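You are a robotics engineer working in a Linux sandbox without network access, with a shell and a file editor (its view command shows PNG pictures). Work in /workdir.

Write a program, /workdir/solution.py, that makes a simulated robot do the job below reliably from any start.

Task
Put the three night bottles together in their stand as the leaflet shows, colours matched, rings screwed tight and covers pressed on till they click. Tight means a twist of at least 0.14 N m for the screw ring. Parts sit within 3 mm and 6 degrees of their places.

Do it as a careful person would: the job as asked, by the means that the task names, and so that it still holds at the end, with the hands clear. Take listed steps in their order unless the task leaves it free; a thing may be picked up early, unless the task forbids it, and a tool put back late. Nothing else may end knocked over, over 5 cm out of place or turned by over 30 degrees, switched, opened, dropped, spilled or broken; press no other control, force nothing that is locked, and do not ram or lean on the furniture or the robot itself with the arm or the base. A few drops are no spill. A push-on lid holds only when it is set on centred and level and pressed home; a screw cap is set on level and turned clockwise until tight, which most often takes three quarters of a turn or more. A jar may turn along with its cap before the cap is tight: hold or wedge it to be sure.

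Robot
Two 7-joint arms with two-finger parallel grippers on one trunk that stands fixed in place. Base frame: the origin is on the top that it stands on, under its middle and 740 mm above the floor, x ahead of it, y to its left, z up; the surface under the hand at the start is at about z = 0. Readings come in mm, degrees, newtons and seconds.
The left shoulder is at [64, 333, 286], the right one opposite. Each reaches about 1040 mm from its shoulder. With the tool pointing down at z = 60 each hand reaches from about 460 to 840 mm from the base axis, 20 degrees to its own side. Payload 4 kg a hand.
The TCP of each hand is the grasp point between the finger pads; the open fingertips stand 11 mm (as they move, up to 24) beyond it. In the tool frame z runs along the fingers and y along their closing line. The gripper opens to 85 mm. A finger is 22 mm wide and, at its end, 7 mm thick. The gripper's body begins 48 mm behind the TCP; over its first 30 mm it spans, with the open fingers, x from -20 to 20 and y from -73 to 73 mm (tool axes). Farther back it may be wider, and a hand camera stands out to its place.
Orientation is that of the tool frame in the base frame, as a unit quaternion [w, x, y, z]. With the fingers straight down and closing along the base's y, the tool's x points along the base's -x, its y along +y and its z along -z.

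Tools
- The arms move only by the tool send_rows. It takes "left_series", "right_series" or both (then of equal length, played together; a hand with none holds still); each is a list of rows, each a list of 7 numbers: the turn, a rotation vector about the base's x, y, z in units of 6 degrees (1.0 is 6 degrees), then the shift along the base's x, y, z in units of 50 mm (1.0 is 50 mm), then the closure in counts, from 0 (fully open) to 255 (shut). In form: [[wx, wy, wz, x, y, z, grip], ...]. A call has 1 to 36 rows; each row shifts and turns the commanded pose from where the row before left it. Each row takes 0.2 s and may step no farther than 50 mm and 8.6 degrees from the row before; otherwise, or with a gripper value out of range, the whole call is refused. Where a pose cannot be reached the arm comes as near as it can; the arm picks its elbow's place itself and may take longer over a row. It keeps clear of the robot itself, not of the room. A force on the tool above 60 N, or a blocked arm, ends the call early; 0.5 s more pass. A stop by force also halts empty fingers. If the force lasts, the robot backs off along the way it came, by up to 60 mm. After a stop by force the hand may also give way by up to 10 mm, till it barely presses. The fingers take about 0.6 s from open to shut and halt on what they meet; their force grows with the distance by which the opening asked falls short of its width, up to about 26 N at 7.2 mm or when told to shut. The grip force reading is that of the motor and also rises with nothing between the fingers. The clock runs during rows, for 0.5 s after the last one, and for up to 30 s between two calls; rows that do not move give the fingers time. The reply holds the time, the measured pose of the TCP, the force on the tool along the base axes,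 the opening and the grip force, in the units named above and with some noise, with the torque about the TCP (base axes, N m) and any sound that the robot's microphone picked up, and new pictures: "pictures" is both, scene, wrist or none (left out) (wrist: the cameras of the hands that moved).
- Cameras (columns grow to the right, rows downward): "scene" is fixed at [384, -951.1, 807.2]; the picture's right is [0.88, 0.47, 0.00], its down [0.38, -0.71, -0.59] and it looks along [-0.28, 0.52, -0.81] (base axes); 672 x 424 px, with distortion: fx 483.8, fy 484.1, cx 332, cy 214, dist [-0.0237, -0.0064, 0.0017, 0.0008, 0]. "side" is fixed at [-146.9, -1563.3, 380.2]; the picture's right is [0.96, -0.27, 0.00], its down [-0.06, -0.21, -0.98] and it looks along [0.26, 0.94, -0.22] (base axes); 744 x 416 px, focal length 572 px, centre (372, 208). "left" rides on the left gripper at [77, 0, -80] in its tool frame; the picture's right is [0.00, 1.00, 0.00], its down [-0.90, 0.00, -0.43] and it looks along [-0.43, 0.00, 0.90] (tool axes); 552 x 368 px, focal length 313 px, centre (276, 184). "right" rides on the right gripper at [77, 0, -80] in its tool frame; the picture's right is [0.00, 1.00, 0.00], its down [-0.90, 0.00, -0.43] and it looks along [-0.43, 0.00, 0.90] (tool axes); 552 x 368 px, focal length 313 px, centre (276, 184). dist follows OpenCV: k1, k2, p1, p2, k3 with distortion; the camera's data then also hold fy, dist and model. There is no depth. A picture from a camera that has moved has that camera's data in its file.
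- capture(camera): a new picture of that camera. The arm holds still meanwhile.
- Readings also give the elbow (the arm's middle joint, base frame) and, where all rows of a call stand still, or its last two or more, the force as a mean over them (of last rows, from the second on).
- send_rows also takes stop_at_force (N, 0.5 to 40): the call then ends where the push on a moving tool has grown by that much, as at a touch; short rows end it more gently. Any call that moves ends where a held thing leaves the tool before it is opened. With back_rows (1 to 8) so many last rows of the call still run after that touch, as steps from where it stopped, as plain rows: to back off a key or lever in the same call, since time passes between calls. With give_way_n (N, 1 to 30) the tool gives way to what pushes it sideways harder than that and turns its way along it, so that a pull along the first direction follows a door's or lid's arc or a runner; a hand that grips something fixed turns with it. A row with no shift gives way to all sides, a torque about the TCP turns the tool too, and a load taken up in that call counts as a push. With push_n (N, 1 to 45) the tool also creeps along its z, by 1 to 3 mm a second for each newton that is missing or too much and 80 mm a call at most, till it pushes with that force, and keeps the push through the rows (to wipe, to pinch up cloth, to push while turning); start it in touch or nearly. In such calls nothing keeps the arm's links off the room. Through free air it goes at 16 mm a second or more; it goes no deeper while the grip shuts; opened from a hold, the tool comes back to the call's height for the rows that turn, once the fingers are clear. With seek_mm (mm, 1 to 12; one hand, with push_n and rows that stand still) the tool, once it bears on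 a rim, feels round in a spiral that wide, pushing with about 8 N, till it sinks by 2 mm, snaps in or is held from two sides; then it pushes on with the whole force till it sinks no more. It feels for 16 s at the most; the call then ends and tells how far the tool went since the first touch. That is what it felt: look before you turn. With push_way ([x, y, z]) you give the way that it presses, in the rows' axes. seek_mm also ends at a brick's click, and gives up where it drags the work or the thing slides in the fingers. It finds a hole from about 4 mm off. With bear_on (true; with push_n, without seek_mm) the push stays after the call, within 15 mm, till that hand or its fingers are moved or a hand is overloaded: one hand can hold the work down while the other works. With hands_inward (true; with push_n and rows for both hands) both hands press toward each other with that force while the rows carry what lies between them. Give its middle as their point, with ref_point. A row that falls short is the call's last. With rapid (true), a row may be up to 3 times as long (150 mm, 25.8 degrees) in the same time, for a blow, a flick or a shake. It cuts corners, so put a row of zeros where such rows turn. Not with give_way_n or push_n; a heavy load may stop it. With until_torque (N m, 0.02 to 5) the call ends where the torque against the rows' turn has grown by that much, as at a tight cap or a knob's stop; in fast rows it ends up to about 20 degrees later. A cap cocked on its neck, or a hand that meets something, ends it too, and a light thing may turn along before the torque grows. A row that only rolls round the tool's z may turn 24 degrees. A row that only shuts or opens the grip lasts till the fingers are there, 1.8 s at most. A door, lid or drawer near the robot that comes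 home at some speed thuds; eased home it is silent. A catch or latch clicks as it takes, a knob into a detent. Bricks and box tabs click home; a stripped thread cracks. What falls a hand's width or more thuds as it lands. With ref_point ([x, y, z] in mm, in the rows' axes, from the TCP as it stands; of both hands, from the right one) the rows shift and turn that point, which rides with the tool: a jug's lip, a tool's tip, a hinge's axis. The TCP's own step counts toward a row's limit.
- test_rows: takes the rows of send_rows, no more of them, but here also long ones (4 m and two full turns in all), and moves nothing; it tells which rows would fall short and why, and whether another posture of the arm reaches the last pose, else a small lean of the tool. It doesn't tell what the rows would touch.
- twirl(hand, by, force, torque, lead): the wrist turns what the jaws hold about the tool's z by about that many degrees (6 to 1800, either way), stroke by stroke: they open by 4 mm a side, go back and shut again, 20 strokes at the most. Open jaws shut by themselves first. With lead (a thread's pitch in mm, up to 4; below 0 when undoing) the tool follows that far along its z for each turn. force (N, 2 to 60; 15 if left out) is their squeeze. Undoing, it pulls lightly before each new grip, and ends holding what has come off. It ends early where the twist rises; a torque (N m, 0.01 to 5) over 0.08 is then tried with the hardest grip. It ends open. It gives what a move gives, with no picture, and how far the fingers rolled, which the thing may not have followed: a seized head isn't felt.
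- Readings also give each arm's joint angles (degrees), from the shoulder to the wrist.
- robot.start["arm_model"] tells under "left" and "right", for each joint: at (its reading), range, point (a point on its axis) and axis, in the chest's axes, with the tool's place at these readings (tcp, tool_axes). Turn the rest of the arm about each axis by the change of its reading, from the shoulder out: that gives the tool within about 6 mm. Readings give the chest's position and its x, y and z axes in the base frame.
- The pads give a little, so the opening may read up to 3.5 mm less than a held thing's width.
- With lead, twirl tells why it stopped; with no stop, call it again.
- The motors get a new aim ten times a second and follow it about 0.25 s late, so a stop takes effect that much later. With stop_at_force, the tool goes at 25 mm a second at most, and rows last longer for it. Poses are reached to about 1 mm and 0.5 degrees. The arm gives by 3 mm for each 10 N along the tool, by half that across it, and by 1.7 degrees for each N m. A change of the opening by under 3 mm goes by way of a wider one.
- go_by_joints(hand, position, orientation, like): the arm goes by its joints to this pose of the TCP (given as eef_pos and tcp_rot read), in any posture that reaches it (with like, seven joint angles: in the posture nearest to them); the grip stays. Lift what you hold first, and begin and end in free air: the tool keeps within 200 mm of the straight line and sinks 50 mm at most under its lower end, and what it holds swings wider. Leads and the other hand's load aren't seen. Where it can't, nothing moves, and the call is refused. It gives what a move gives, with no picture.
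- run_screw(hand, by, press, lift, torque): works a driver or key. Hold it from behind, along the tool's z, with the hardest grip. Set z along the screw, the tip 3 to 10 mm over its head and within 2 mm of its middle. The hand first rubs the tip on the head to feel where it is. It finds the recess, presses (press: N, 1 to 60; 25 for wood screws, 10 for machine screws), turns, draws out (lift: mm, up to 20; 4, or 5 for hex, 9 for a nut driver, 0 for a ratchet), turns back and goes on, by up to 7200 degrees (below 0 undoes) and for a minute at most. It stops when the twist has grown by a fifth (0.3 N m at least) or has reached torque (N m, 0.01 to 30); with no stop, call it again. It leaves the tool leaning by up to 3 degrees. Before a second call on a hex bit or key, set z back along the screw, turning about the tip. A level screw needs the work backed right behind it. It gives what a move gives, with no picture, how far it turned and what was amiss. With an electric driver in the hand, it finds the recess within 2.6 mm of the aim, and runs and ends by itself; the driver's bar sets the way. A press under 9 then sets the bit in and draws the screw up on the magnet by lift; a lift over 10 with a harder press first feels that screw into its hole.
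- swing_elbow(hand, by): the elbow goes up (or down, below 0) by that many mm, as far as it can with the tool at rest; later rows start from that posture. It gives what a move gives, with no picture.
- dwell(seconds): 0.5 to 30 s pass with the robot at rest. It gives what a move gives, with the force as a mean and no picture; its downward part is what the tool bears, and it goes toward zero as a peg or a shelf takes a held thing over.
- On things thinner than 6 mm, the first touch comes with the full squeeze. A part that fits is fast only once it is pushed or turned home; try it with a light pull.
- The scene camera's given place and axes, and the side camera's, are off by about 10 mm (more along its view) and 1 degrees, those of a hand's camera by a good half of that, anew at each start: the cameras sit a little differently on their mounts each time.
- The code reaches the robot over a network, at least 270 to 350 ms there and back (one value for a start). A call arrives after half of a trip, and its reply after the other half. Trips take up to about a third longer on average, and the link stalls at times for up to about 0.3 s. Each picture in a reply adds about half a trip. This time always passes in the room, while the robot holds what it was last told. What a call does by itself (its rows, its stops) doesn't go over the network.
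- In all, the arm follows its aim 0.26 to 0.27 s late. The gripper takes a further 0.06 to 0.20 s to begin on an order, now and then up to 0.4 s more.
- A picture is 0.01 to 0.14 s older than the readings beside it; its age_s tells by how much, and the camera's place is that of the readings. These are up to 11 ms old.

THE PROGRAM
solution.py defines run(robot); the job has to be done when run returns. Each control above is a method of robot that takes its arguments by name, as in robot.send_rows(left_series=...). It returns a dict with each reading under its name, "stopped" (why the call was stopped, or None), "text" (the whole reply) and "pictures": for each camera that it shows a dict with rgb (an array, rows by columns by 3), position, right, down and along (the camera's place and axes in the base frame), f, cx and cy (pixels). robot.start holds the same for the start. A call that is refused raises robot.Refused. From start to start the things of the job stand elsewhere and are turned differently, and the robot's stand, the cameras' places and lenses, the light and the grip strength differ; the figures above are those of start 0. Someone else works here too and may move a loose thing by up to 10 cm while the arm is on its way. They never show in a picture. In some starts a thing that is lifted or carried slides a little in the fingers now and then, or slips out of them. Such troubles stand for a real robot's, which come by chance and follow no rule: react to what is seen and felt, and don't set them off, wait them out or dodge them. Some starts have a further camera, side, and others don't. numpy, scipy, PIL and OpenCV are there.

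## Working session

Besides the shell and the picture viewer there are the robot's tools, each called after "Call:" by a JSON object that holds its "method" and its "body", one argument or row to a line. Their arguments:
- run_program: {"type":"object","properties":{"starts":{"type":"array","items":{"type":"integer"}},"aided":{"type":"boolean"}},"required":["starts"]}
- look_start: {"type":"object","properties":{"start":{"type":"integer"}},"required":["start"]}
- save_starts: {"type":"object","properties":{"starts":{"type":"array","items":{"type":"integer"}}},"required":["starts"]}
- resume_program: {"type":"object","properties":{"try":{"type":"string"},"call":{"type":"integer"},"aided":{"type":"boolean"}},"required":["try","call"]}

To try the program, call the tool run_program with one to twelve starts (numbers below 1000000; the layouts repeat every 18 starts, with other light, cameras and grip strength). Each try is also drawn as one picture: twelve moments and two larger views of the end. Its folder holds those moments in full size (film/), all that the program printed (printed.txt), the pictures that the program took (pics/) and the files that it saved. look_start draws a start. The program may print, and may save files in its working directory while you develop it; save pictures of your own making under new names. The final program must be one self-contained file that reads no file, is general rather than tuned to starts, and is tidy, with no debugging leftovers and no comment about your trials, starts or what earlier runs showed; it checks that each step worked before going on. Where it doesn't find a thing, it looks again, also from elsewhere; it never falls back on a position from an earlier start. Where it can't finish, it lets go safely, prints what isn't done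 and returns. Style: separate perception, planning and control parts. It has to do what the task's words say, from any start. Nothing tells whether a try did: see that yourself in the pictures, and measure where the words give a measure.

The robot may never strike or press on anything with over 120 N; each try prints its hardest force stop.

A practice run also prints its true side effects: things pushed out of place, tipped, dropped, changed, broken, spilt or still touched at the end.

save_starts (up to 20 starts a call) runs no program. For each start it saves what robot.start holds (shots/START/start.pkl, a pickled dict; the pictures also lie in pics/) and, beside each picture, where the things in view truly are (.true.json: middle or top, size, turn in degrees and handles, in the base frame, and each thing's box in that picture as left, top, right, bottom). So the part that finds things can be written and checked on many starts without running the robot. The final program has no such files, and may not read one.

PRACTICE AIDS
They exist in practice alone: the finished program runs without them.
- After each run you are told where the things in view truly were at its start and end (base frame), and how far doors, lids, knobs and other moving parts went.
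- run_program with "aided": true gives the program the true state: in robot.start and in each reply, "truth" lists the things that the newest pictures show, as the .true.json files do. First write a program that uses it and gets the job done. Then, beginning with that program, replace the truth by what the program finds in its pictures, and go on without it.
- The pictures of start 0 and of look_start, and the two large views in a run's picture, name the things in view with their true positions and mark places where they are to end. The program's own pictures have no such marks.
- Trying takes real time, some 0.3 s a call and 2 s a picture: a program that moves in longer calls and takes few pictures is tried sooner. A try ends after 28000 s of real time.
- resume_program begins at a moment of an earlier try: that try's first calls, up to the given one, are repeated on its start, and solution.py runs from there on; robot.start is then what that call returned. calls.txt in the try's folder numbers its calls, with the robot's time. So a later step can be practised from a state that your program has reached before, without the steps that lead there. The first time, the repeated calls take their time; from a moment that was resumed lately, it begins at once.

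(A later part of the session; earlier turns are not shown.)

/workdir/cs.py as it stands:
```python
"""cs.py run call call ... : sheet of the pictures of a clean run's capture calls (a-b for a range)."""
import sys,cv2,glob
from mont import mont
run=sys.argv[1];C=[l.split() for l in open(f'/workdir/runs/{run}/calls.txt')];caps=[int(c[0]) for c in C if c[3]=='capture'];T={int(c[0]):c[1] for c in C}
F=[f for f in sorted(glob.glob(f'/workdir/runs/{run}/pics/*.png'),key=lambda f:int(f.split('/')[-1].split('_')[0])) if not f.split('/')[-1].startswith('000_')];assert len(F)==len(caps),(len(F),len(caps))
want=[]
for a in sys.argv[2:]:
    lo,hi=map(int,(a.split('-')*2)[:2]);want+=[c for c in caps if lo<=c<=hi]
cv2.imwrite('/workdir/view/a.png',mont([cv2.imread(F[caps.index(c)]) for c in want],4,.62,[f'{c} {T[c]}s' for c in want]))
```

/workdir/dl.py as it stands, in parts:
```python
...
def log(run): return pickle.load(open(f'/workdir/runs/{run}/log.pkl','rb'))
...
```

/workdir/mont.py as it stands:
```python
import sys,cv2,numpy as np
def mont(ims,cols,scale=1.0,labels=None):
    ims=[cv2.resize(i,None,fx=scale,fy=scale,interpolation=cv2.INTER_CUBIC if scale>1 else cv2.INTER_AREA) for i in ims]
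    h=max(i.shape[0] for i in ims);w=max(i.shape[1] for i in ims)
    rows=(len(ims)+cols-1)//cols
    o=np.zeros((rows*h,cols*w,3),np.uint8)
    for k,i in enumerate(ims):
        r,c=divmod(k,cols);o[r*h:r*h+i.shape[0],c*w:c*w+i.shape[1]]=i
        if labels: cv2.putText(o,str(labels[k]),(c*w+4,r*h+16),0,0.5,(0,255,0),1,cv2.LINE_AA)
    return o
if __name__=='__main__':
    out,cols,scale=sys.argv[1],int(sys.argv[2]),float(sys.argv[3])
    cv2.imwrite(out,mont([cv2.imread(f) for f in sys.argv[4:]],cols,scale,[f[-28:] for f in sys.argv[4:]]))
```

Call:
{"method": "run_program", "body": {
  "starts": [34,35,36,37,38,39,40,43]
}}

```text
start 34: the program ran to its end; ended at 858 s after 381 calls; force stops 0; side effects: none; picture: runs/029_start34/film.png
truly, at the start (base frame, mm): bottle stand middle [190.0, -350.0, 16.0], turned -92.0 degrees; night bottle middle [156.0, -2.0, 57.0], turned -107.0 degrees; vent tube middle [266.0, 43.0, 55.0], turned -107.0 degrees; silicone teat middle [105.0, -554.0, 23.0], turned -90.0 degrees; night bottle middle [133.0, -75.0, 57.0], turned -107.0 degrees; vent tube middle [244.0, -30.0, 55.0], turned -107.0 degrees; silicone teat middle [105.0, -630.0, 23.0], turned -90.0 degrees; night bottle middle [179.0, 70.0, 57.0], turned -107.0 degrees; vent tube middle [221.0, -102.0, 55.0], turned -107.0 degrees; silicone teat middle [105.0, -706.0, 23.0], turned -90.0 degrees; screw ring middle [180.0, -706.0, 14.0], turned 90.0 degrees; teat cover middle [255.0, -630.0, 28.0], turned 90.0 degrees; screw ring middle [180.0, -554.0, 14.0], turned 90.0 degrees; teat cover middle [255.0, -706.0, 28.0], turned 90.0 degrees; screw ring middle [180.0, -630.0, 14.0], turned 90.0 degrees; teat cover middle [255.0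, -554.0, 28.0], turned 90.0 degrees
truly, at the end (base frame, mm): bottle stand middle [191.0, -350.0, 16.0], turned -92.0 degrees; night bottle middle [194.0, -261.0, 61.0], turned -159.0 degrees; vent tube middle [189.0, -437.0, 82.0], turned -100.0 degrees; silicone teat middle [193.0, -261.0, 135.0], turned 3.0 degrees; night bottle middle [191.0, -350.0, 61.0], turned 165.0 degrees; silicone teat middle [191.0, -349.0, 135.0], turned -24.0 degrees; night bottle middle [189.0, -437.0, 61.0], turned 131.0 degrees; silicone teat middle [189.0, -437.0, 135.0], turned -29.0 degrees; screw ring middle [194.0, -261.0, 112.0], turned 50.0 degrees; teat cover middle [194.0, -261.0, 137.0], turned 167.0 degrees; screw ring middle [191.0, -350.0, 112.0], turned 15.0 degrees; teat cover middle [191.0, -350.0, 137.0], turned 144.0 degrees; screw ring middle [189.0, -437.0, 112.0], turned -2.0 degrees; teat cover middle [189.0, -437.0, 137.0], turned 118.0 degrees; bottle leaflet middle [479.0, -421.0, 133.0], turned -97.0 degrees; blue long-sleeved top middle [300.0, 335.0, 19.0], its own corners (two of the hem, then the upper outer ends) [[252.0, 326.0, 3.0], [266.0, 382.0, 2.0], [278.0, 460.0, 2.0], [343.0, 450.0, 1.0]], the middle of its top edge [312.0, 461.0, 2.0], 25% lying open
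Setback with the vent for the purple well: stopped in row 25 (right hand): the held thing left the tool.

start 35: the program ran to its end; ended at 788 s after 343 calls; force stops 0; side effects: none; picture: runs/029_start35/film.png
truly, at the start (base frame, mm): bottle stand middle [171.0, -340.0, 16.0], turned -91.0 degrees; night bottle middle [176.0, -9.0, 57.0], turned -87.0 degrees; vent tube middle [264.0, 72.0, 55.0], turned -87.0 degrees; silicone teat middle [112.0, -551.0, 23.0], turned -90.0 degrees; night bottle middle [180.0, -85.0, 57.0], turned -87.0 degrees; vent tube middle [268.0, -4.0, 55.0], turned -87.0 degrees; silicone teat middle [113.0, -627.0, 23.0], turned -90.0 degrees; night bottle middle [172.0, 67.0, 57.0], turned -87.0 degrees; vent tube middle [272.0, -80.0, 55.0], turned -87.0 degrees; silicone teat middle [113.0, -703.0, 23.0], turned -90.0 degrees; screw ring middle [188.0, -702.0, 14.0], turned 90.0 degrees; teat cover middle [263.0, -626.0, 28.0], turned 90.0 degrees; screw ring middle [187.0, -550.0, 14.0], turned 90.0 degrees; teat cover middle [263.0, -702.0, 28.0], turned 90.0 degrees; screw ring middle [188.0, -626.0, 14.0], turned 90.0 degrees; teat cover middle [262.0, -550.0, 28.0], turned 90.0 degrees
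truly, at the end (base frame, mm): bottle stand middle [171.0, -340.0, 16.0], turned -91.0 degrees; night bottle middle [172.0, -252.0, 61.0], turned -133.0 degrees; vent tube middle [169.0, -428.0, 82.0], turned 156.0 degrees; silicone teat middle [172.0, -252.0, 135.0], turned 13.0 degrees; night bottle middle [171.0, -341.0, 61.0], turned -159.0 degrees; vent tube middle [170.0, -341.0, 82.0], turned -151.0 degrees; silicone teat middle [170.0, -341.0, 135.0], turned -17.0 degrees; night bottle middle [169.0, -429.0, 61.0], turned 151.0 degrees; vent tube middle [172.0, -252.0, 82.0], turned -108.0 degrees; silicone teat middle [169.0, -428.0, 135.0], turned -58.0 degrees; screw ring middle [172.0, -252.0, 112.0], turned 64.0 degrees; teat cover middle [172.0, -252.0, 137.0], turned 180.0 degrees; screw ring middle [171.0, -341.0, 112.0], turned 24.0 degrees; teat cover middle [171.0, -341.0, 137.0], turned 145.0 degrees; screw ring middle [169.0, -429.0, 112.0], turned -20.0 degrees; teat cover middle [169.0, -429.0, 137.0], turned 96.0 degrees

start 36: the program ran to its end; ended at 829 s after 362 calls; force stops 0; side effects: none; picture: runs/029_start36/film.png
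truly, at the start (base frame, mm): bottle stand middle [185.0, -344.0, 16.0], turned -98.0 degrees; night bottle middle [170.0, -54.0, 57.0], turned -90.0 degrees; vent tube middle [261.0, 23.0, 55.0], turned -90.0 degrees; silicone teat middle [122.0, -556.0, 23.0], turned -90.0 degrees; night bottle middle [170.0, -130.0, 57.0], turned -90.0 degrees; vent tube middle [262.0, -53.0, 55.0], turned -90.0 degrees; silicone teat middle [122.0, -632.0, 23.0], turned -90.0 degrees; night bottle middle [169.0, 22.0, 57.0], turned -90.0 degrees; vent tube middle [262.0, -129.0, 55.0], turned -90.0 degrees; silicone teat middle [121.0, -708.0, 23.0], turned -90.0 degrees; screw ring middle [196.0, -708.0, 14.0], turned 90.0 degrees; teat cover middle [272.0, -632.0, 28.0], turned 90.0 degrees; screw ring middle [197.0, -556.0, 14.0], turned 90.0 degrees; teat cover middle [271.0, -708.0, 28.0], turned 90.0 degrees; screw ring middle [197.0, -632.0, 14.0], turned 90.0 degrees; teat cover middle [272.0, -556.0, 28.0], turned 90.0 degrees
truly, at the end (base frame, mm): bottle stand middle [185.0, -344.0, 16.0], turned -98.0 degrees; night bottle middle [197.0, -256.0, 61.0], turned -132.0 degrees; vent tube middle [174.0, -431.0, 82.0], turned 160.0 degrees; silicone teat middle [198.0, -257.0, 135.0], turned 14.0 degrees; night bottle middle [186.0, -344.0, 61.0], turned -163.0 degrees; vent tube middle [186.0, -344.0, 82.0], turned -156.0 degrees; silicone teat middle [186.0, -344.0, 135.0], turned -30.0 degrees; night bottle middle [173.0, -431.0, 61.0], turned 148.0 degrees; vent tube middle [198.0, -257.0, 82.0], turned -109.0 degrees; silicone teat middle [174.0, -431.0, 135.0], turned -124.0 degrees; screw ring middle [197.0, -256.0, 112.0], turned 60.0 degrees; teat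 cover middle [197.0, -256.0, 137.0], turned 170.0 degrees; screw ring middle [186.0, -344.0, 112.0], turned 15.0 degrees; teat cover middle [186.0, -344.0, 137.0], turned 143.0 degrees; screw ring middle [173.0, -431.0, 112.0], turned -27.0 degrees; teat cover middle [173.0, -431.0, 137.0], turned 93.0 degrees
Setback with the teat for the purple well: it is no longer where it was.

start 37: the program ran to its end; ended at 864 s after 406 calls; force stops 0; side effects: none; picture: runs/029_start37/film.png
truly, at the start (base frame, mm): bottle stand middle [182.0, -341.0, 16.0], turned -89.0 degrees; night bottle middle [156.0, -42.0, 57.0], turned -93.0 degrees; vent tube middle [252.0, 28.0, 55.0], turned -93.0 degrees; silicone teat middle [110.0, -557.0, 23.0], turned -88.0 degrees; night bottle middle [151.0, -118.0, 57.0], turned -93.0 degrees; vent tube middle [247.0, -48.0, 55.0], turned -93.0 degrees; silicone teat middle [112.0, -633.0, 23.0], turned -88.0 degrees; night bottle middle [160.0, 33.0, 57.0], turned -93.0 degrees; vent tube middle [243.0, -124.0, 55.0], turned -93.0 degrees; silicone teat middle [114.0, -709.0, 23.0], turned -88.0 degrees; screw ring middle [189.0, -706.0, 14.0], turned 92.0 degrees; teat cover middle [262.0, -628.0, 28.0], turned 92.0 degrees; screw ring middle [185.0, -555.0, 14.0], turned 92.0 degrees; teat cover middle [264.0, -704.0, 28.0], turned 92.0 degrees; screw ring middle [187.0, -631.0, 14.0], turned 92.0 degrees; teat cover middle [260.0, -552.0, 28.0], turned 92.0 degrees
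truly, at the end (base frame, mm): bottle stand middle [182.0, -341.0, 16.0], turned -89.0 degrees; night bottle middle [180.0, -253.0, 61.0], turned -143.0 degrees; silicone teat middle [180.0, -253.0, 135.0], turned 38.0 degrees; night bottle middle [181.0, -341.0, 61.0], turned -175.0 degrees; vent tube middle [182.0, -341.0, 82.0], turned -162.0 degrees; silicone teat middle [182.0, -341.0, 135.0], turned -24.0 degrees; night bottle middle [185.0, -429.0, 61.0], turned 151.0 degrees; vent tube middle [180.0, -253.0, 82.0], turned -120.0 degrees; silicone teat middle [185.0, -429.0, 135.0], turned -48.0 degrees; screw ring middle [180.0, -253.0, 112.0], turned 60.0 degrees; teat cover middle [180.0, -253.0, 137.0], turned 176.0 degrees; screw ring middle [181.0, -341.0, 112.0], turned 21.0 degrees; teat cover middle [181.0, -341.0, 137.0], turned 148.0 degrees; screw ring middle [185.0, -429.0, 112.0], turned -18.0 degrees; teat cover middle [185.0, -429.0, 137.0], turned 104.0 degrees; bottle leaflet middle [457.0, -545.0, 133.0], turned -84.0 degrees
Setback with the teat for the yellow well: it is no longer where it was.

start 38: the program ran to its end; ended at 759 s after 341 calls; force stops 0; side effects: none; picture: runs/029_start38/film.png
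truly, at the start (base frame, mm): bottle stand middle [191.0, -341.0, 16.0], turned -100.0 degrees; night bottle middle [173.0, -49.0, 57.0], turned -89.0 degrees; vent tube middle [263.0, 28.0, 55.0], turned -89.0 degrees; silicone teat middle [127.0, -553.0, 23.0], turned -89.0 degrees; night bottle middle [174.0, -125.0, 57.0], turned -89.0 degrees; vent tube middle [265.0, -48.0, 55.0], turned -89.0 degrees; silicone teat middle [128.0, -629.0, 23.0], turned -89.0 degrees; night bottle middle [171.0, 27.0, 57.0], turned -89.0 degrees; vent tube middle [266.0, -124.0, 55.0], turned -89.0 degrees; silicone teat middle [130.0, -705.0, 23.0], turned -89.0 degrees; screw ring middle [205.0, -704.0, 14.0], turned 91.0 degrees; teat cover middle [278.0, -626.0, 28.0], turned 91.0 degrees; screw ring middle [202.0, -552.0, 14.0], turned 91.0 degrees; teat cover middle [280.0, -702.0, 28.0], turned 91.0 degrees; screw ring middle [203.0, -628.0, 14.0], turned 91.0 degrees; teat cover middle [277.0, -550.0, 28.0], turned 91.0 degrees
truly, at the end (base frame, mm): bottle stand middle [191.0, -340.0, 16.0], turned -100.0 degrees; night bottle middle [206.0, -254.0, 61.0], turned -135.0 degrees; vent tube middle [174.0, -427.0, 82.0], turned 161.0 degrees; silicone teat middle [206.0, -254.0, 135.0], turned 3.0 degrees; night bottle middle [191.0, -340.0, 61.0], turned -166.0 degrees; vent tube middle [191.0, -339.0, 82.0], turned -163.0 degrees; silicone teat middle [191.0, -339.0, 135.0], turned -31.0 degrees; night bottle middle [175.0, -427.0, 61.0], turned 148.0 degrees; vent tube middle [205.0, -254.0, 82.0], turned -118.0 degrees; silicone teat middle [175.0, -427.0, 135.0], turned -59.0 degrees; screw ring middle [206.0, -254.0, 112.0], turned 58.0 degrees; teat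 cover middle [206.0, -254.0, 137.0], turned 175.0 degrees; screw ring middle [191.0, -340.0, 112.0], turned 14.0 degrees; teat cover middle [191.0, -340.0, 137.0], turned 145.0 degrees; screw ring middle [175.0, -427.0, 112.0], turned -25.0 degrees; teat cover middle [175.0, -427.0, 137.0], turned 97.0 degrees

start 39: the program ran to its end; ended at 850 s after 380 calls; force stops 0; side effects: none; picture: runs/029_start39/film.png
truly, at the start (base frame, mm): bottle stand middle [171.0, -335.0, 16.0], turned -89.0 degrees; night bottle middle [155.0, -19.0, 57.0], turned -76.0 degrees; vent tube middle [225.0, 77.0, 55.0], turned -76.0 degrees; silicone teat middle [70.0, -568.0, 23.0], turned -87.0 degrees; night bottle middle [174.0, -93.0, 57.0], turned -76.0 degrees; vent tube middle [244.0, 4.0, 55.0], turned -76.0 degrees; silicone teat middle [75.0, -644.0, 23.0], turned -87.0 degrees; night bottle middle [136.0, 55.0, 57.0], turned -76.0 degrees; vent tube middle [263.0, -70.0, 55.0], turned -76.0 degrees; silicone teat middle [79.0, -719.0, 23.0], turned -87.0 degrees; screw ring middle [154.0, -715.0, 14.0], turned 93.0 degrees; teat cover middle [224.0, -635.0, 28.0], turned 93.0 degrees; screw ring middle [145.0, -563.0, 14.0], turned 93.0 degrees; teat cover middle [229.0, -711.0, 28.0], turned 93.0 degrees; screw ring middle [149.0, -639.0, 14.0], turned 93.0 degrees; teat cover middle [220.0, -559.0, 28.0], turned 93.0 degrees
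truly, at the end (base frame, mm): bottle stand middle [171.0, -334.0, 16.0], turned -89.0 degrees; night bottle middle [168.0, -246.0, 61.0], turned -122.0 degrees; vent tube middle [174.0, -423.0, 82.0], turned 166.0 degrees; silicone teat middle [169.0, -247.0, 135.0], turned 28.0 degrees; night bottle middle [172.0, -335.0, 61.0], turned -149.0 degrees; vent tube middle [172.0, -335.0, 82.0], turned -144.0 degrees; silicone teat middle [172.0, -335.0, 135.0], turned 15.0 degrees; night bottle middle [174.0, -423.0, 61.0], turned 154.0 degrees; vent tube middle [168.0, -247.0, 82.0], turned -104.0 degrees; silicone teat middle [174.0, -423.0, 135.0], turned -49.0 degrees; screw ring middle [168.0, -246.0, 112.0], turned 149.0 degrees; teat cover middle [168.0, -246.0, 137.0], turned -170.0 degrees; screw ring middle [172.0, -335.0, 112.0], turned 20.0 degrees; teat cover middle [172.0, -335.0, 137.0], turned 161.0 degrees; screw ring middle [174.0, -423.0, 112.0], turned 71.0 degrees; teat cover middle [174.0, -423.0, 137.0], turned 105.0 degrees
Setback with the teat for the red well: it is no longer where it was.

start 40: the program ran to its end; ended at 778 s after 346 calls; force stops 0; side effects: none; picture: runs/029_start40/film.png
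truly, at the start (base frame, mm): bottle stand middle [189.0, -344.0, 16.0], turned -82.0 degrees; night bottle middle [167.0, -46.0, 57.0], turned -76.0 degrees; vent tube middle [239.0, 50.0, 55.0], turned -76.0 degrees; silicone teat middle [103.0, -550.0, 23.0], turned -91.0 degrees; night bottle middle [185.0, -120.0, 57.0], turned -76.0 degrees; vent tube middle [257.0, -24.0, 55.0], turned -76.0 degrees; silicone teat middle [101.0, -626.0, 23.0], turned -91.0 degrees; night bottle middle [149.0, 28.0, 57.0], turned -76.0 degrees; vent tube middle [274.0, -98.0, 55.0], turned -76.0 degrees; silicone teat middle [100.0, -702.0, 23.0], turned -91.0 degrees; screw ring middle [175.0, -704.0, 14.0], turned 89.0 degrees; teat cover middle [251.0, -629.0, 28.0], turned 89.0 degrees; screw ring middle [177.0, -552.0, 14.0], turned 89.0 degrees; teat cover middle [250.0, -705.0, 28.0], turned 89.0 degrees; screw ring middle [176.0, -628.0, 14.0], turned 89.0 degrees; teat cover middle [252.0, -553.0, 28.0], turned 89.0 degrees
truly, at the end (base frame, mm): bottle stand middle [189.0, -344.0, 16.0], turned -83.0 degrees; night bottle middle [178.0, -258.0, 61.0], turned -127.0 degrees; vent tube middle [201.0, -432.0, 82.0], turned 166.0 degrees; silicone teat middle [177.0, -257.0, 135.0], turned 4.0 degrees; night bottle middle [189.0, -345.0, 61.0], turned -150.0 degrees; vent tube middle [189.0, -345.0, 82.0], turned -150.0 degrees; silicone teat middle [189.0, -344.0, 135.0], turned -21.0 degrees; night bottle middle [200.0, -432.0, 61.0], turned 156.0 degrees; vent tube middle [177.0, -258.0, 82.0], turned -103.0 degrees; silicone teat middle [201.0, -432.0, 135.0], turned -59.0 degrees; screw ring middle [178.0, -258.0, 112.0], turned 57.0 degrees; teat cover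 middle [178.0, -258.0, 137.0], turned 179.0 degrees; screw ring middle [189.0, -345.0, 112.0], turned 15.0 degrees; teat cover middle [189.0, -345.0, 137.0], turned 154.0 degrees; screw ring middle [200.0, -432.0, 112.0], turned -17.0 degrees; teat cover middle [200.0, -432.0, 137.0], turned 101.0 degrees

start 43: the program ran to its end; ended at 857 s after 377 calls; force stops 0; side effects: none; picture: runs/029_start43/film.png
truly, at the start (base frame, mm): bottle stand middle [161.0, 156.0, 16.0], turned -87.0 degrees; night bottle middle [174.0, 504.0, 57.0], turned -94.0 degrees; vent tube middle [270.0, 574.0, 55.0], turned -94.0 degrees; silicone teat middle [107.0, -47.0, 23.0], turned -90.0 degrees; night bottle middle [169.0, 428.0, 57.0], turned -94.0 degrees; vent tube middle [265.0, 498.0, 55.0], turned -94.0 degrees; silicone teat middle [107.0, -123.0, 23.0], turned -90.0 degrees; night bottle middle [179.0, 580.0, 57.0], turned -94.0 degrees; vent tube middle [260.0, 422.0, 55.0], turned -94.0 degrees; silicone teat middle [106.0, -199.0, 23.0], turned -90.0 degrees; screw ring middle [181.0, -199.0, 14.0], turned 90.0 degrees; teat cover middle [257.0, -124.0, 28.0], turned 90.0 degrees; screw ring middle [182.0, -47.0, 14.0], turned 90.0 degrees; teat cover middle [256.0, -200.0, 28.0], turned 90.0 degrees; screw ring middle [182.0, -123.0, 14.0], turned 90.0 degrees; teat cover middle [257.0, -48.0, 28.0], turned 90.0 degrees
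truly, at the end (base frame, mm): bottle stand middle [161.0, 156.0, 16.0], turned -87.0 degrees; night bottle middle [157.0, 245.0, 61.0], turned 158.0 degrees; vent tube middle [166.0, 68.0, 82.0], turned 143.0 degrees; silicone teat middle [157.0, 245.0, 135.0], turned -61.0 degrees; night bottle middle [162.0, 156.0, 61.0], turned 155.0 degrees; vent tube middle [162.0, 156.0, 82.0], turned 154.0 degrees; silicone teat middle [162.0, 156.0, 135.0], turned -113.0 degrees; night bottle middle [166.0, 68.0, 61.0], turned 124.0 degrees; vent tube middle [157.0, 245.0, 82.0], turned -172.0 degrees; silicone teat middle [166.0, 68.0, 135.0], turned -171.0 degrees; screw ring middle [157.0, 244.0, 112.0], turned -4.0 degrees; teat cover middle [157.0, 244.0, 137.0], turned 114.0 degrees; screw ring middle [162.0, 156.0, 112.0], turned -40.0 degrees; teat cover middle [162.0, 156.0, 137.0], turned 102.0 degrees; screw ring middle [166.0, 68.0, 112.0], turned -47.0 degrees; teat cover middle [166.0, 68.0, 137.0], turned 96.0 degrees
Setback with the cover for the purple well: it is no longer where it was.
```

View /workdir/runs/029_start34/film.png

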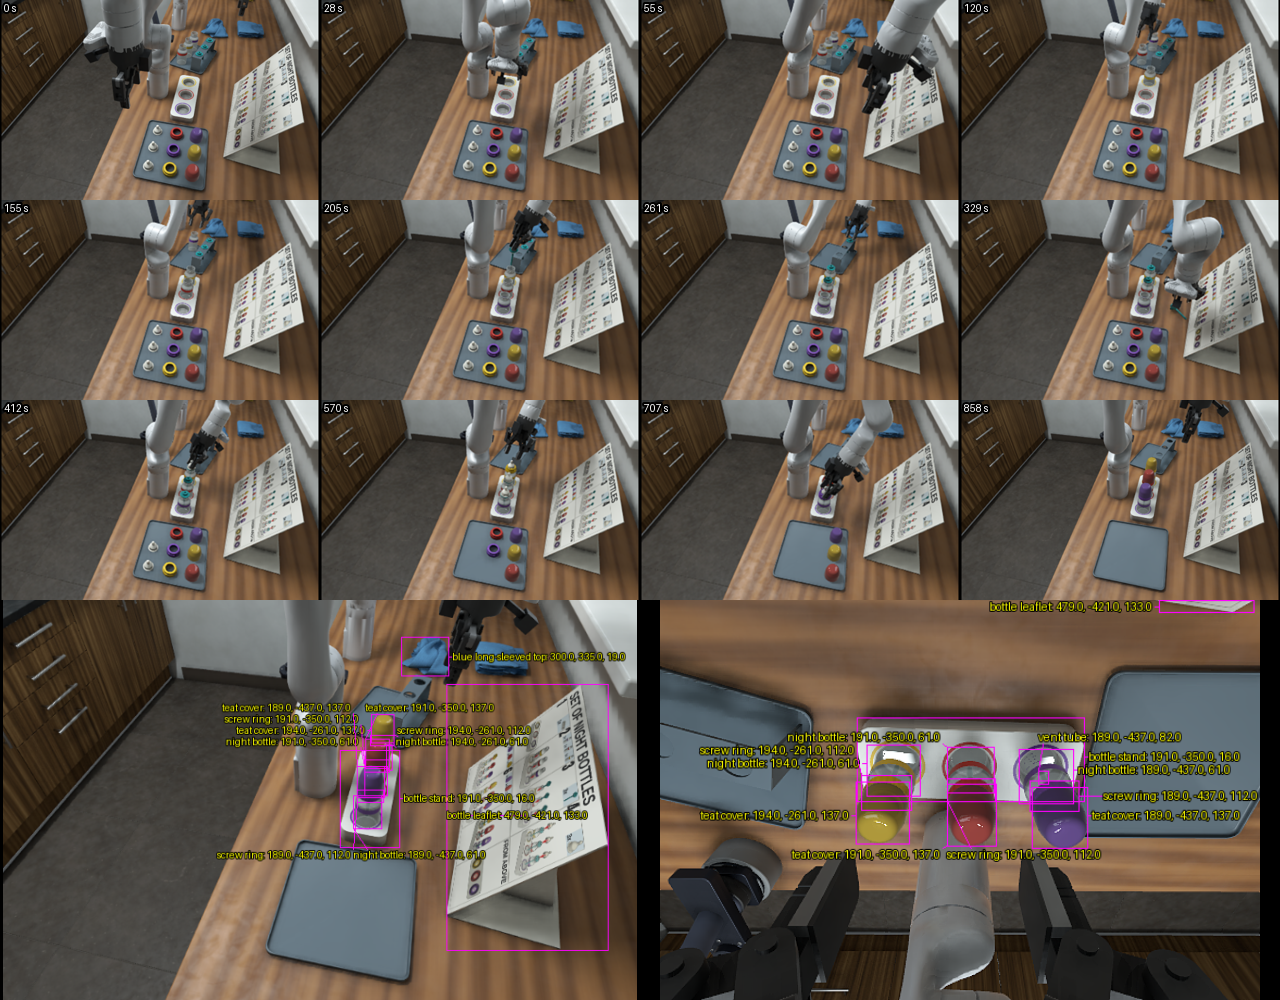

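```bash
cd /workdir; cat dl.py; cat devtail.py | head -120; ls runs | tr '\n' ' '; grep -n "SCREW_TORQUE\s*=\|THREAD_PITCH\s*=\|TIGHT_RING_LEVEL\s*=" src/*.py
```

```text
import pickle,cv2,numpy as np,functools
@functools.lru_cache(40)
def log(run): return pickle.load(open(f'/workdir/runs/{run}/log.pkl','rb'))
def pic(e,cam=None):
    cams=e['reply']['cams'];c=dict(cams[cam] if cam else next(iter(cams.values())));c['rgb']=cv2.imdecode(c['rgb'],1);return c
def bgr(e,cam=None): return pic(e,cam)['rgb'][...,::-1].copy()
def sheet(items,cols=4,scale=.8,out='view/a.png'):
    from mont import mont
    ims=[bgr(log(r)[n]) for r,n in items];cv2.imwrite(out,mont(ims,cols,scale,[f"{r[-7:]} {n} {log(r)[n]['tag']}" for r,n in items]))
def find(run,tag): return [(run,e['n']) for e in log(run) if e['tag']==tag and e['name']=='capture']
import sys,time,traceback
sys.path.insert(0,'/workdir')
from devrobot import Logged
np.set_printoptions(precision=1,suppress=True,linewidth=170)
_R=[None]
import ctypes
cv2.setNumThreads(1)
    for _n in('scipy_openblas_set_num_threads64_','scipy_openblas_set_num_threads','openblas_set_num_threads'):
        if hasattr(ctypes.CDLL(_l),_n):getattr(ctypes.CDLL(_l),_n)(1)
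def _truth(part):
    names={'bottle':'night bottle','vent':'vent tube','teat':'silicone teat','ring':'screw ring','cover':'teat cover'}
    T=[t for t in _R[0].last.get('truth',[]) if t['name']==names[part.shape.name]]
    if not T:return ''
    t=min(T,key=lambda t:np.linalg.norm(part.middle-t['centre']));return f"err={part.middle-t['centre']} tilt={part.tilt:.1f}/{t['tilt']}"
def _wrap(cls,name,after=None):
    if not hasattr(cls,name):return
    f=getattr(cls,name)
    def g(self,*a,**k):
        rb=_R[0];old=rb.tag
        if cls is Job:rb.tag=name
        if name=='advance':rb.note('=====',STEPS[self.bench.progress(a[0])].name,a[0])
        try:r=f(self,*a,**k)
        except Trouble as e:
            if not getattr(e,'seen',0):rb.note('TROUBLE',name,e);e.seen=1
            raise
        finally:rb.tag=old
        if after:rb.note(name,after(self,r,*a))
        return r
    setattr(cls,name,g)
for _n in('set_up','advance','look_closely','pick','place','release','hover','screw','click','inspect','empty_hand','find_stand_again','withdraw'):_wrap(Job,_n)
_wrap(Job,'survey',lambda j,r,*a:f"missing {[(s.name,c) for s,c in j.missing()]} leaflet {j.bench.leaflet} spots {len(j.bench.bare_spots)} shift {j.arm.eye.shift}")
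_wrap(Job,'hunt',lambda j,r,*a:[f"{p} {p.middle} {p.tilt:.0f}" for p in j.bench.loose if p.tilt>3])
_wrap(Job,'examine',lambda j,r,p,v:f"{r} {p} {_truth(p)}")
_wrap(Job,'measure_held',lambda j,r:f"{j.held.middle} {_truth(r[1])}")
_wrap(Job,'measure_goal',lambda j,r,*a:r)
_wrap(Job,'lower',lambda j,r,f:f"{r} dz={j.arm.pose.p[2]-j.seated.p[2]:.1f}")
_wrap(Job,'confirm',lambda j,r,p,*a:[_truth(q) for q in j.bench.loose if gap(q.middle,p.middle)<30])
_wrap(Job,'review',lambda j,r,c:(len(j.bench.stacks[c]),[f'{q} {q.pose.p} {q.tilt:.0f} '+_truth(q) for q in j.bench.loose if j.bench.on_stand(q.middle)]))
_wrap(Job,'lift_free',lambda j,r,c:r)
_wrap(Job,'sunk_to',lambda j,r,p,l:f"{r} {_truth(p)}")
_wrap(Job,'plan_grasp',lambda j,r,p,*f:r and f"direct={r.direct} low={r.seat.low} az={r.pose.azimuth:.0f} lean={angle_between(-r.pose.R[:,2],UP):.0f} slant={angle_between(-r.pose.R[:,2],p.axis):.0f}")
def _fn(name,show):
    f=globals()[name]
    def g(*a,**k):
        r=f(*a,**k);_R[0].note(name,show(r,*a));return r
    globals()[name]=g
_fn('follow',lambda r,t,*a:f"sup={r[1]:.2f} d={r[0].p-t.pose.p} turn={angle_between(r[0].R[:,2],t.axis):.1f}")
_fn('pin_down',lambda r,*a:f"{r[0]:.2f} {r[1] and (r[1].middle,round(r[1].tilt))}")
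_ff=Job.run
def run(robot):
    rb=_R[0]=robot if 'tag' in vars(robot) else Logged(robot)
    try:
        j=Job(rb);_R.append(j);j.run()
    except Exception:
        rb.note(traceback.format_exc());print('CRASH',traceback.format_exc()[-420:])
    finally:
        rb.save();print('sim',round(rb.last['time']),'calls',len(rb.log),'real',round(time.time()-rb.t0),'MB',__import__('resource').getrusage(0).ru_maxrss//1024)
002_start16 003_start0 004_start0 005_start0 006_start0 007_start0 008_start0 009_start0 010_start0 011_start0 012_start0 013_start7 014_start0 015_start0 016_start1 016_start2 016_start3 016_start4 016_start5 016_start7 017_start10 017_start11 017_start12 017_start13 017_start14 017_start15 017_start17 017_start2 017_start6 017_start7 017_start8 017_start9 018_start0 018_start2 018_start7 019_start0 019_start7 020_start0 020_start1 020_start11 020_start13 020_start2 020_start5 020_start7 020_start8 021_start1 021_start10 021_start11 021_start3 021_start4 021_start6 021_start7 021_start9 022_start18 022_start19 022_start20 022_start21 022_start22 022_start23 022_start24 022_start25 023_start1 023_start2 023_start3 023_start4 024_start11 024_start12 024_start13 024_start14 024_start3 024_start4 024_start6 024_start7 025_start0 025_start1 025_start10 025_start11 025_start2 025_start5 025_start8 025_start9 026_start10 026_start15 026_start16 026_start17 026_start3 026_start6 026_start7 026_start8 027_start0 027_start12 027_start13 027_start14 027_start15 027_start2 027_start4 027_start7 028_start26 028_start27 028_start28 028_start29 028_start30 028_start31 028_start32 028_start33 029_start34 029_start35 029_start36 029_start37 029_start38 029_start39 029_start40 029_start43 src/b_parts.py:77:TIGHT_RING_LEVEL = 102.0
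src/b_parts.py:78:THREAD_PITCH = 3.5
src/f_job.py:13:SCREW_TORQUE = 0.35  # N m; 0.14 is the least that counts as tight
```

```bash
cd /workdir; awk '$4=="capture" && $2>180 && $2<440 {printf "%s:%s ", $1,$2}' runs/029_start34/calls.txt; echo; awk '$4=="capture" && $2>340 && $2<430 {print $1}' runs/029_start34/calls.txt > /tmp/c.txt; python3 cs.py 029_start34 $(head -16 /tmp/c.txt | tr '\n' ' ')
```

```text
75:185.6 77:192.1 79:193.9 85:205.7 87:208.1 91:217.5 93:222.4 95:224.3 101:237.6 103:240.0 107:249.8 109:255.6 111:257.6 119:276.5 121:279.2 123:283.3 125:286.0 127:289.9 129:292.5 131:310.2 133:314.5 135:318.8 137:329.7 139:334.0 141:338.3 143:350.8 145:352.6 154:369.1 156:371.3 160:380.9 164:387.8 166:390.4 172:405.2 174:408.1 178:414.2 181:422.5 183:424.9 189:438.8 
```

View /workdir/view/a.png

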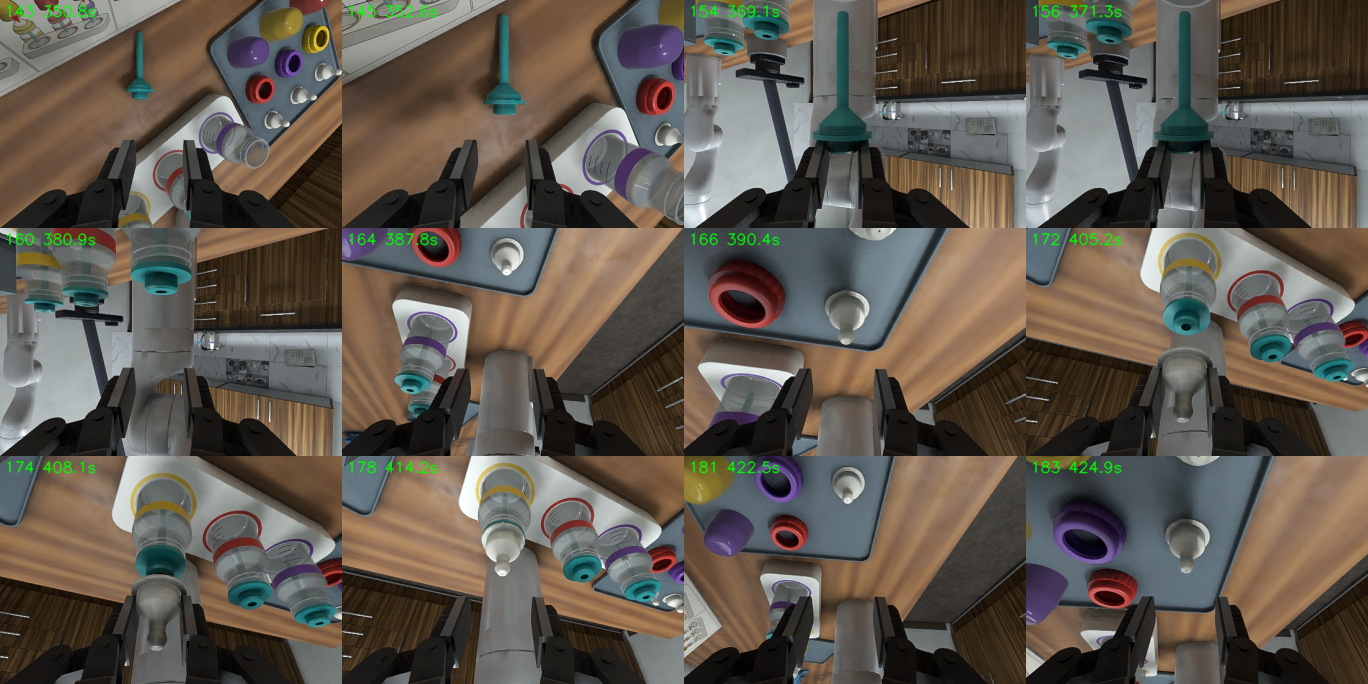

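```bash
cd /workdir; cat > /tmp/tq.py <<'E'
import sys; sys.path.insert(0,'/workdir')
from dl import log
import numpy as np
for run in sys.argv[1:]:
    L=log(run)
    print('==',run)
    for e in L:
        if e.get('name')=='send_rows' and e.get('args',{}).get('until_torque'):
            r=e['reply']
            if r.get('stopped'): print(e['n'], r['stopped'][:200])
    e=[e for e in L if e.get('name')=='send_rows' and e.get('args',{}).get('until_torque')]
    if not e: print(L[10].keys())
    else: print(e[4]['reply'].keys()); print(e[4]['reply'].get('text'))
E
python3 /tmp/tq.py 027_start0 027_start2; cat devrobot.py | head -60
```

```text
== 027_start0
dict_keys(['n', 'name', 'kw', 'reply', 'tag', 'real'])
== 027_start2
dict_keys(['n', 'name', 'kw', 'reply', 'tag', 'real'])
"""Development wrapper: logs every call with its readings and truth."""
import cv2,pickle,time,numpy as np
class Logged:
    def __init__(s,robot):
        s._r=robot;s.start=robot.start;s.Refused=robot.Refused;s.log=[];s.tag='start';s.t0=time.time();s.last=robot.start
        s._keep('start',{},robot.start);s.f=open('trace.txt','w')
    def _keep(s,name,kw,r):
        d={k:v for k,v in r.items() if k!='pictures'}
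        d['cams']={k:{a:(b if a!='rgb' else cv2.imencode('.png',np.asarray(b))[1]) for a,b in v.items()} for k,v in r.get('pictures',{}).items()}
        s.log.append(dict(n=len(s.log),name=name,kw=kw,reply=d,tag=s.tag,real=time.time()-s.t0));s.last=r
    def note(s,*a):
        print('   #',*a,file=s.f,flush=True)
    def __getattr__(s,name):
        def call(**kw):
            try:r=getattr(s._r,name)(**kw)
            except s.Refused as e:
                s.note('REFUSED',name,e);raise
            if name=='capture':r={**{k:v for k,v in s.last.items() if k not in('text','stopped')},**r}
            s._keep(name,kw,r)
            if name=='capture':
                print(f"{len(s.log)-1} pic {s.tag}",file=s.f,flush=True);return r
            side=kw.get('hand') or kw.get('camera') or ('left' if 'left_series' in kw else 'right')
            if side not in('left','right'):side='right'
            opt={k:v for k,v in kw.items() if not k.endswith('series') and k not in('hand','position','orientation','like','camera','push_way')}
            ex=[l for l in r['text'].split('\n') if l and not l.startswith(('left_','right_','time:','chest','pictures','stopped in')) and 'joints allow' not in l]
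            print(f"{len(s.log)-1} [{r['time']:.0f}s/{time.time()-s.t0:.0f}] {s.tag} {name[:4]} {opt or ''} p={r[side+'_eef_pos']} F={r[side+'_wrist_force']} w={r[side+'_width']} q3={r[side+'_joint angles'][2]} {(r['stopped'] or '')[:75]} {' | '.join(ex)[:300]}",file=s.f,flush=True)
            return r
        return call
    def save(s):
        pickle.dump(s.log,open('log.pkl','wb'))
```

```bash
cd /workdir; cat > /tmp/tq.py <<'E'
import sys; sys.path.insert(0,'/workdir')
from dl import log
import numpy as np
for run in sys.argv[1:]:
    L=log(run)
    print('==',run, 'truth' in L[0]['reply'])
    for e in L:
        if e.get('name')=='send_rows' and e['kw'].get('until_torque'):
            r=e['reply']
            if r.get('stopped'): print(e['n'], r['stopped'][:260])
    e=[e for e in L if e.get('name')=='send_rows' and e['kw'].get('until_torque')]
    if run==sys.argv[1]: print(e[4]['reply'].get('text'))
E
python3 /tmp/tq.py 027_start0 027_start2 027_start4 027_start12 027_start13 021_start3 021_start4
```

```text
== 027_start0 True
602 stopped in row 4 (right hand): the torque grew by the amount asked; the commanded pose is now the measured one
649 stopped in row 5 (right hand): the torque grew by the amount asked; the commanded pose is now the measured one
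time: 1703.0
left_eef_pos: [300.2, 560.9, 329.9]
left_tcp_rot: [0.025, 0.926, 0.371, -0.066]
left_wrist_force: [-0.5, 0.3, 0.2]
left_ft_torque: [0.02, -0.02, 0.0]
left_width: 85.2
left_grip_force: 0.0
left_joint angles: [-42.8, 9.4, 1.4, 92.4, 0.0, 86.3, 0.5]
left_elbow: [106.3, 380.2, 701.4]
right_eef_pos: [197.2, -256.8, 138.0]
right_tcp_rot: [0.11, 0.846, 0.489, -0.185]
right_wrist_force: [0.7, -0.4, 1.8]
right_ft_torque: [0.01, -0.02, 0.03]
right_width: 43.2
right_grip_force: 25.0
right_joint angles: [23.5, 17.8, -23.3, 133.1, 15.1, 56.0, 1.4]
right_elbow: [178.3, -283.9, 686.5]
right joints allow a turn about the tool's z of: [290.0, -260.0]
chest position: [-0.1, 0.0, 285.9]
chest axes: [[1.0, 0.0, 0.0], [0.0, 1.0, 0.0], [0.0, 0.0, 1.0]]
stopped in row 4 (right hand): the torque grew by the amount asked; the commanded pose is now the measured one
== 027_start2 True
372 stopped in row 5 (right hand): the torque grew by the amount asked; the commanded pose is now the measured one
413 stopped in row 5 (right hand): the torque grew by the amount asked; the commanded pose is now the measured one
452 stopped in row 5 (right hand): the torque grew by the amount asked; the commanded pose is now the measured one
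== 027_start4 True
267 stopped in row 5 (right hand): the torque grew by the amount asked; the commanded pose is now the measured one
325 stopped in row 5 (right hand): the torque grew by the amount asked; the commanded pose is now the measured one
394 stopped in row 5 (right hand): the torque grew by the amount asked; the commanded pose is now the measured one
== 027_start12 True
264 stopped in row 5 (right hand): the torque grew by the amount asked; the commanded pose is now the measured one
303 stopped in row 5 (right hand): the torque grew by the amount asked; the commanded pose is now the measured one
341 stopped in row 5 (right hand): the torque grew by the amount asked; the commanded pose is now the measured one
== 027_start13 True
356 stopped in row 5 (right hand): the torque grew by the amount asked; the commanded pose is now the measured one
394 stopped in row 5 (right hand): the torque grew by the amount asked; the commanded pose is now the measured one
434 stopped in row 4 (right hand): the torque grew by the amount asked; the commanded pose is now the measured one
== 021_start3 True
637 stopped in row 4 (right hand): the torque grew by the amount asked; the commanded pose is now the measured one
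== 021_start4 True
812 stopped in row 5 (right hand): the torque grew by the amount asked; the commanded pose is now the measured one
850 stopped in row 5 (right hand): the torque grew by the amount asked; the commanded pose is now the measured one
```

```bash
cd /workdir; cat > /tmp/tq.py <<'E'
import sys; sys.path.insert(0,'/workdir')
from dl import log
import numpy as np
def wrap(a): return (a+180)%360-180
def near(T,name,p):
    c=[t for t in T if t['name']==name and np.hypot(t['centre'][0]-p[0],t['centre'][1]-p[1])<15 and t['centre'][2]>50]
    return c[0] if c else None
first=True
for run in sys.argv[1:]:
    L=log(run)
    for e in L:
        if e['name']=='send_rows' and e['kw'].get('until_torque') and e['reply'].get('stopped'):
            side='left' if 'left_series' in e['kw'] else 'right'
            p=e['reply'][side+'_eef_pos']; n=e['n']
            k=n
            while L[k]['tag']=='screw': k-=1
            strokes=sum(1 for x in L[k:n+1] if x['kw'].get('until_torque'))
            before=next(x for x in L[k::-1] if x['name']=='capture'); after=next(x for x in L[n:] if x['name']=='capture')
            out=[]
            for x in (before,after):
                T=x['reply']['truth']; r=near(T,'screw ring',p); b=near(T,'night bottle',p)
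                if first and r: print(r); first=False
                out.append((r,b))
            if all(r and b for r,b in out):
                key=[k for k in out[0][0] if 'turn' in k or 'yaw' in k][0]
                (r0,b0),(r1,b1)=out
                a0,a1=wrap(r0[key]-b0[key]),wrap(r1[key]-b1[key])
                print(run,n,'strokes',strokes,'rel before %.0f after %.0f turned %.0f'%(a0,a1,(a0-a1)%360),'bottle turned %.0f'%wrap(b1[key]-b0[key]),'z %.1f -> %.1f'%(r0['centre'][2],r1['centre'][2]))
E
python3 /tmp/tq.py 027_start0 027_start2 027_start4 027_start7 027_start12 027_start13 027_start14 027_start15 026_start3 026_start6 026_start7 026_start8 026_start10 026_start16 026_start17
```

```text
{'name': 'screw ring', 'centre': [196.0, -257.0, 117.0], 'size': [49.0, 49.0, 20.0], 'yaw': 157.0, 'tilt': 0, 'foot_top_z': [107.0, 127.0]}
027_start0 602 strokes 5 rel before -78 after -161 turned 83 bottle turned -11 z 117.0 -> 112.0
027_start0 649 strokes 5 rel before -102 after 168 turned 90 bottle turned -10 z 117.0 -> 112.0
027_start2 372 strokes 5 rel before -71 after -161 turned 90 bottle turned -7 z 117.0 -> 112.0
027_start2 413 strokes 5 rel before -90 after -180 turned 90 bottle turned -9 z 117.0 -> 112.0
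027_start2 452 strokes 5 rel before -75 after -165 turned 90 bottle turned -8 z 117.0 -> 112.0
027_start4 267 strokes 5 rel before -87 after -178 turned 91 bottle turned -8 z 117.0 -> 112.0
027_start4 325 strokes 5 rel before -104 after 165 turned 91 bottle turned -7 z 117.0 -> 112.0
027_start4 394 strokes 5 rel before -82 after -169 turned 87 bottle turned -11 z 117.0 -> 112.0
027_start7 275 strokes 5 rel before -86 after -177 turned 91 bottle turned -10 z 117.0 -> 112.0
027_start7 313 strokes 5 rel before -104 after 165 turned 91 bottle turned -8 z 117.0 -> 112.0
027_start7 351 strokes 5 rel before -80 after -170 turned 90 bottle turned -10 z 117.0 -> 112.0
027_start12 264 strokes 5 rel before -122 after 149 turned 89 bottle turned -10 z 117.0 -> 112.0
027_start12 303 strokes 5 rel before -79 after -170 turned 91 bottle turned -9 z 117.0 -> 112.0
027_start12 341 strokes 5 rel before -74 after -164 turned 90 bottle turned -9 z 117.0 -> 112.0
027_start13 356 strokes 5 rel before 10 after -80 turned 90 bottle turned -9 z 117.0 -> 112.0
027_start13 394 strokes 5 rel before -80 after -169 turned 89 bottle turned -8 z 117.0 -> 112.0
027_start13 434 strokes 5 rel before -85 after -169 turned 84 bottle turned -8 z 117.0 -> 112.0
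027_start14 243 strokes 5 rel before 23 after -67 turned 90 bottle turned -10 z 117.0 -> 112.0
027_start14 311 strokes 5 rel before -67 after -158 turned 91 bottle turned -9 z 117.0 -> 112.0
027_start14 349 strokes 5 rel before 28 after -62 turned 90 bottle turned -9 z 117.0 -> 112.0
027_start15 457 strokes 5 rel before -20 after -110 turned 90 bottle turned -10 z 117.0 -> 112.0
027_start15 495 strokes 5 rel before -100 after 170 turned 90 bottle turned -8 z 117.0 -> 112.0
027_start15 533 strokes 5 rel before 9 after -81 turned 90 bottle turned -10 z 117.0 -> 112.0
026_start3 375 strokes 5 rel before 1 after -89 turned 90 bottle turned -11 z 117.0 -> 112.0
026_start3 413 strokes 5 rel before -75 after -165 turned 90 bottle turned -10 z 117.0 -> 112.0
026_start3 451 strokes 5 rel before 9 after -81 turned 90 bottle turned -10 z 117.0 -> 112.0
026_start6 955 strokes 5 rel before 17 after -72 turned 89 bottle turned -10 z 117.0 -> 112.0
026_start6 993 strokes 5 rel before -96 after 174 turned 90 bottle turned -11 z 117.0 -> 112.0
026_start7 481 strokes 5 rel before -91 after 179 turned 90 bottle turned -9 z 117.0 -> 112.0
026_start7 539 strokes 5 rel before -103 after 167 turned 90 bottle turned -9 z 117.0 -> 112.0
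026_start8 490 strokes 5 rel before -2 after -92 turned 90 bottle turned -10 z 117.0 -> 112.0
026_start8 528 strokes 5 rel before -83 after -173 turned 90 bottle turned -9 z 117.0 -> 112.0
026_start8 566 strokes 5 rel before 17 after -73 turned 90 bottle turned -11 z 117.0 -> 112.0
026_start10 289 strokes 5 rel before 20 after -69 turned 89 bottle turned -10 z 117.0 -> 112.0
026_start10 336 strokes 5 rel before -81 after -171 turned 90 bottle turned -9 z 117.0 -> 112.0
026_start10 374 strokes 5 rel before 13 after -77 turned 90 bottle turned -10 z 117.0 -> 112.0
026_start16 267 strokes 5 rel before -54 after -139 turned 85 bottle turned -9 z 117.0 -> 112.0
026_start16 470 strokes 5 rel before -61 after -151 turned 90 bottle turned -5 z 117.0 -> 112.0
026_start16 531 strokes 5 rel before 164 after 74 turned 90 bottle turned -11 z 117.0 -> 112.0
026_start17 430 strokes 5 rel before -68 after -158 turned 90 bottle turned -10 z 117.0 -> 112.0
026_start17 468 strokes 5 rel before -88 after -177 turned 89 bottle turned -8 z 117.0 -> 112.0
026_start17 506 strokes 5 rel before -156 after 114 turned 90 bottle turned -10 z 117.0 -> 112.0
```

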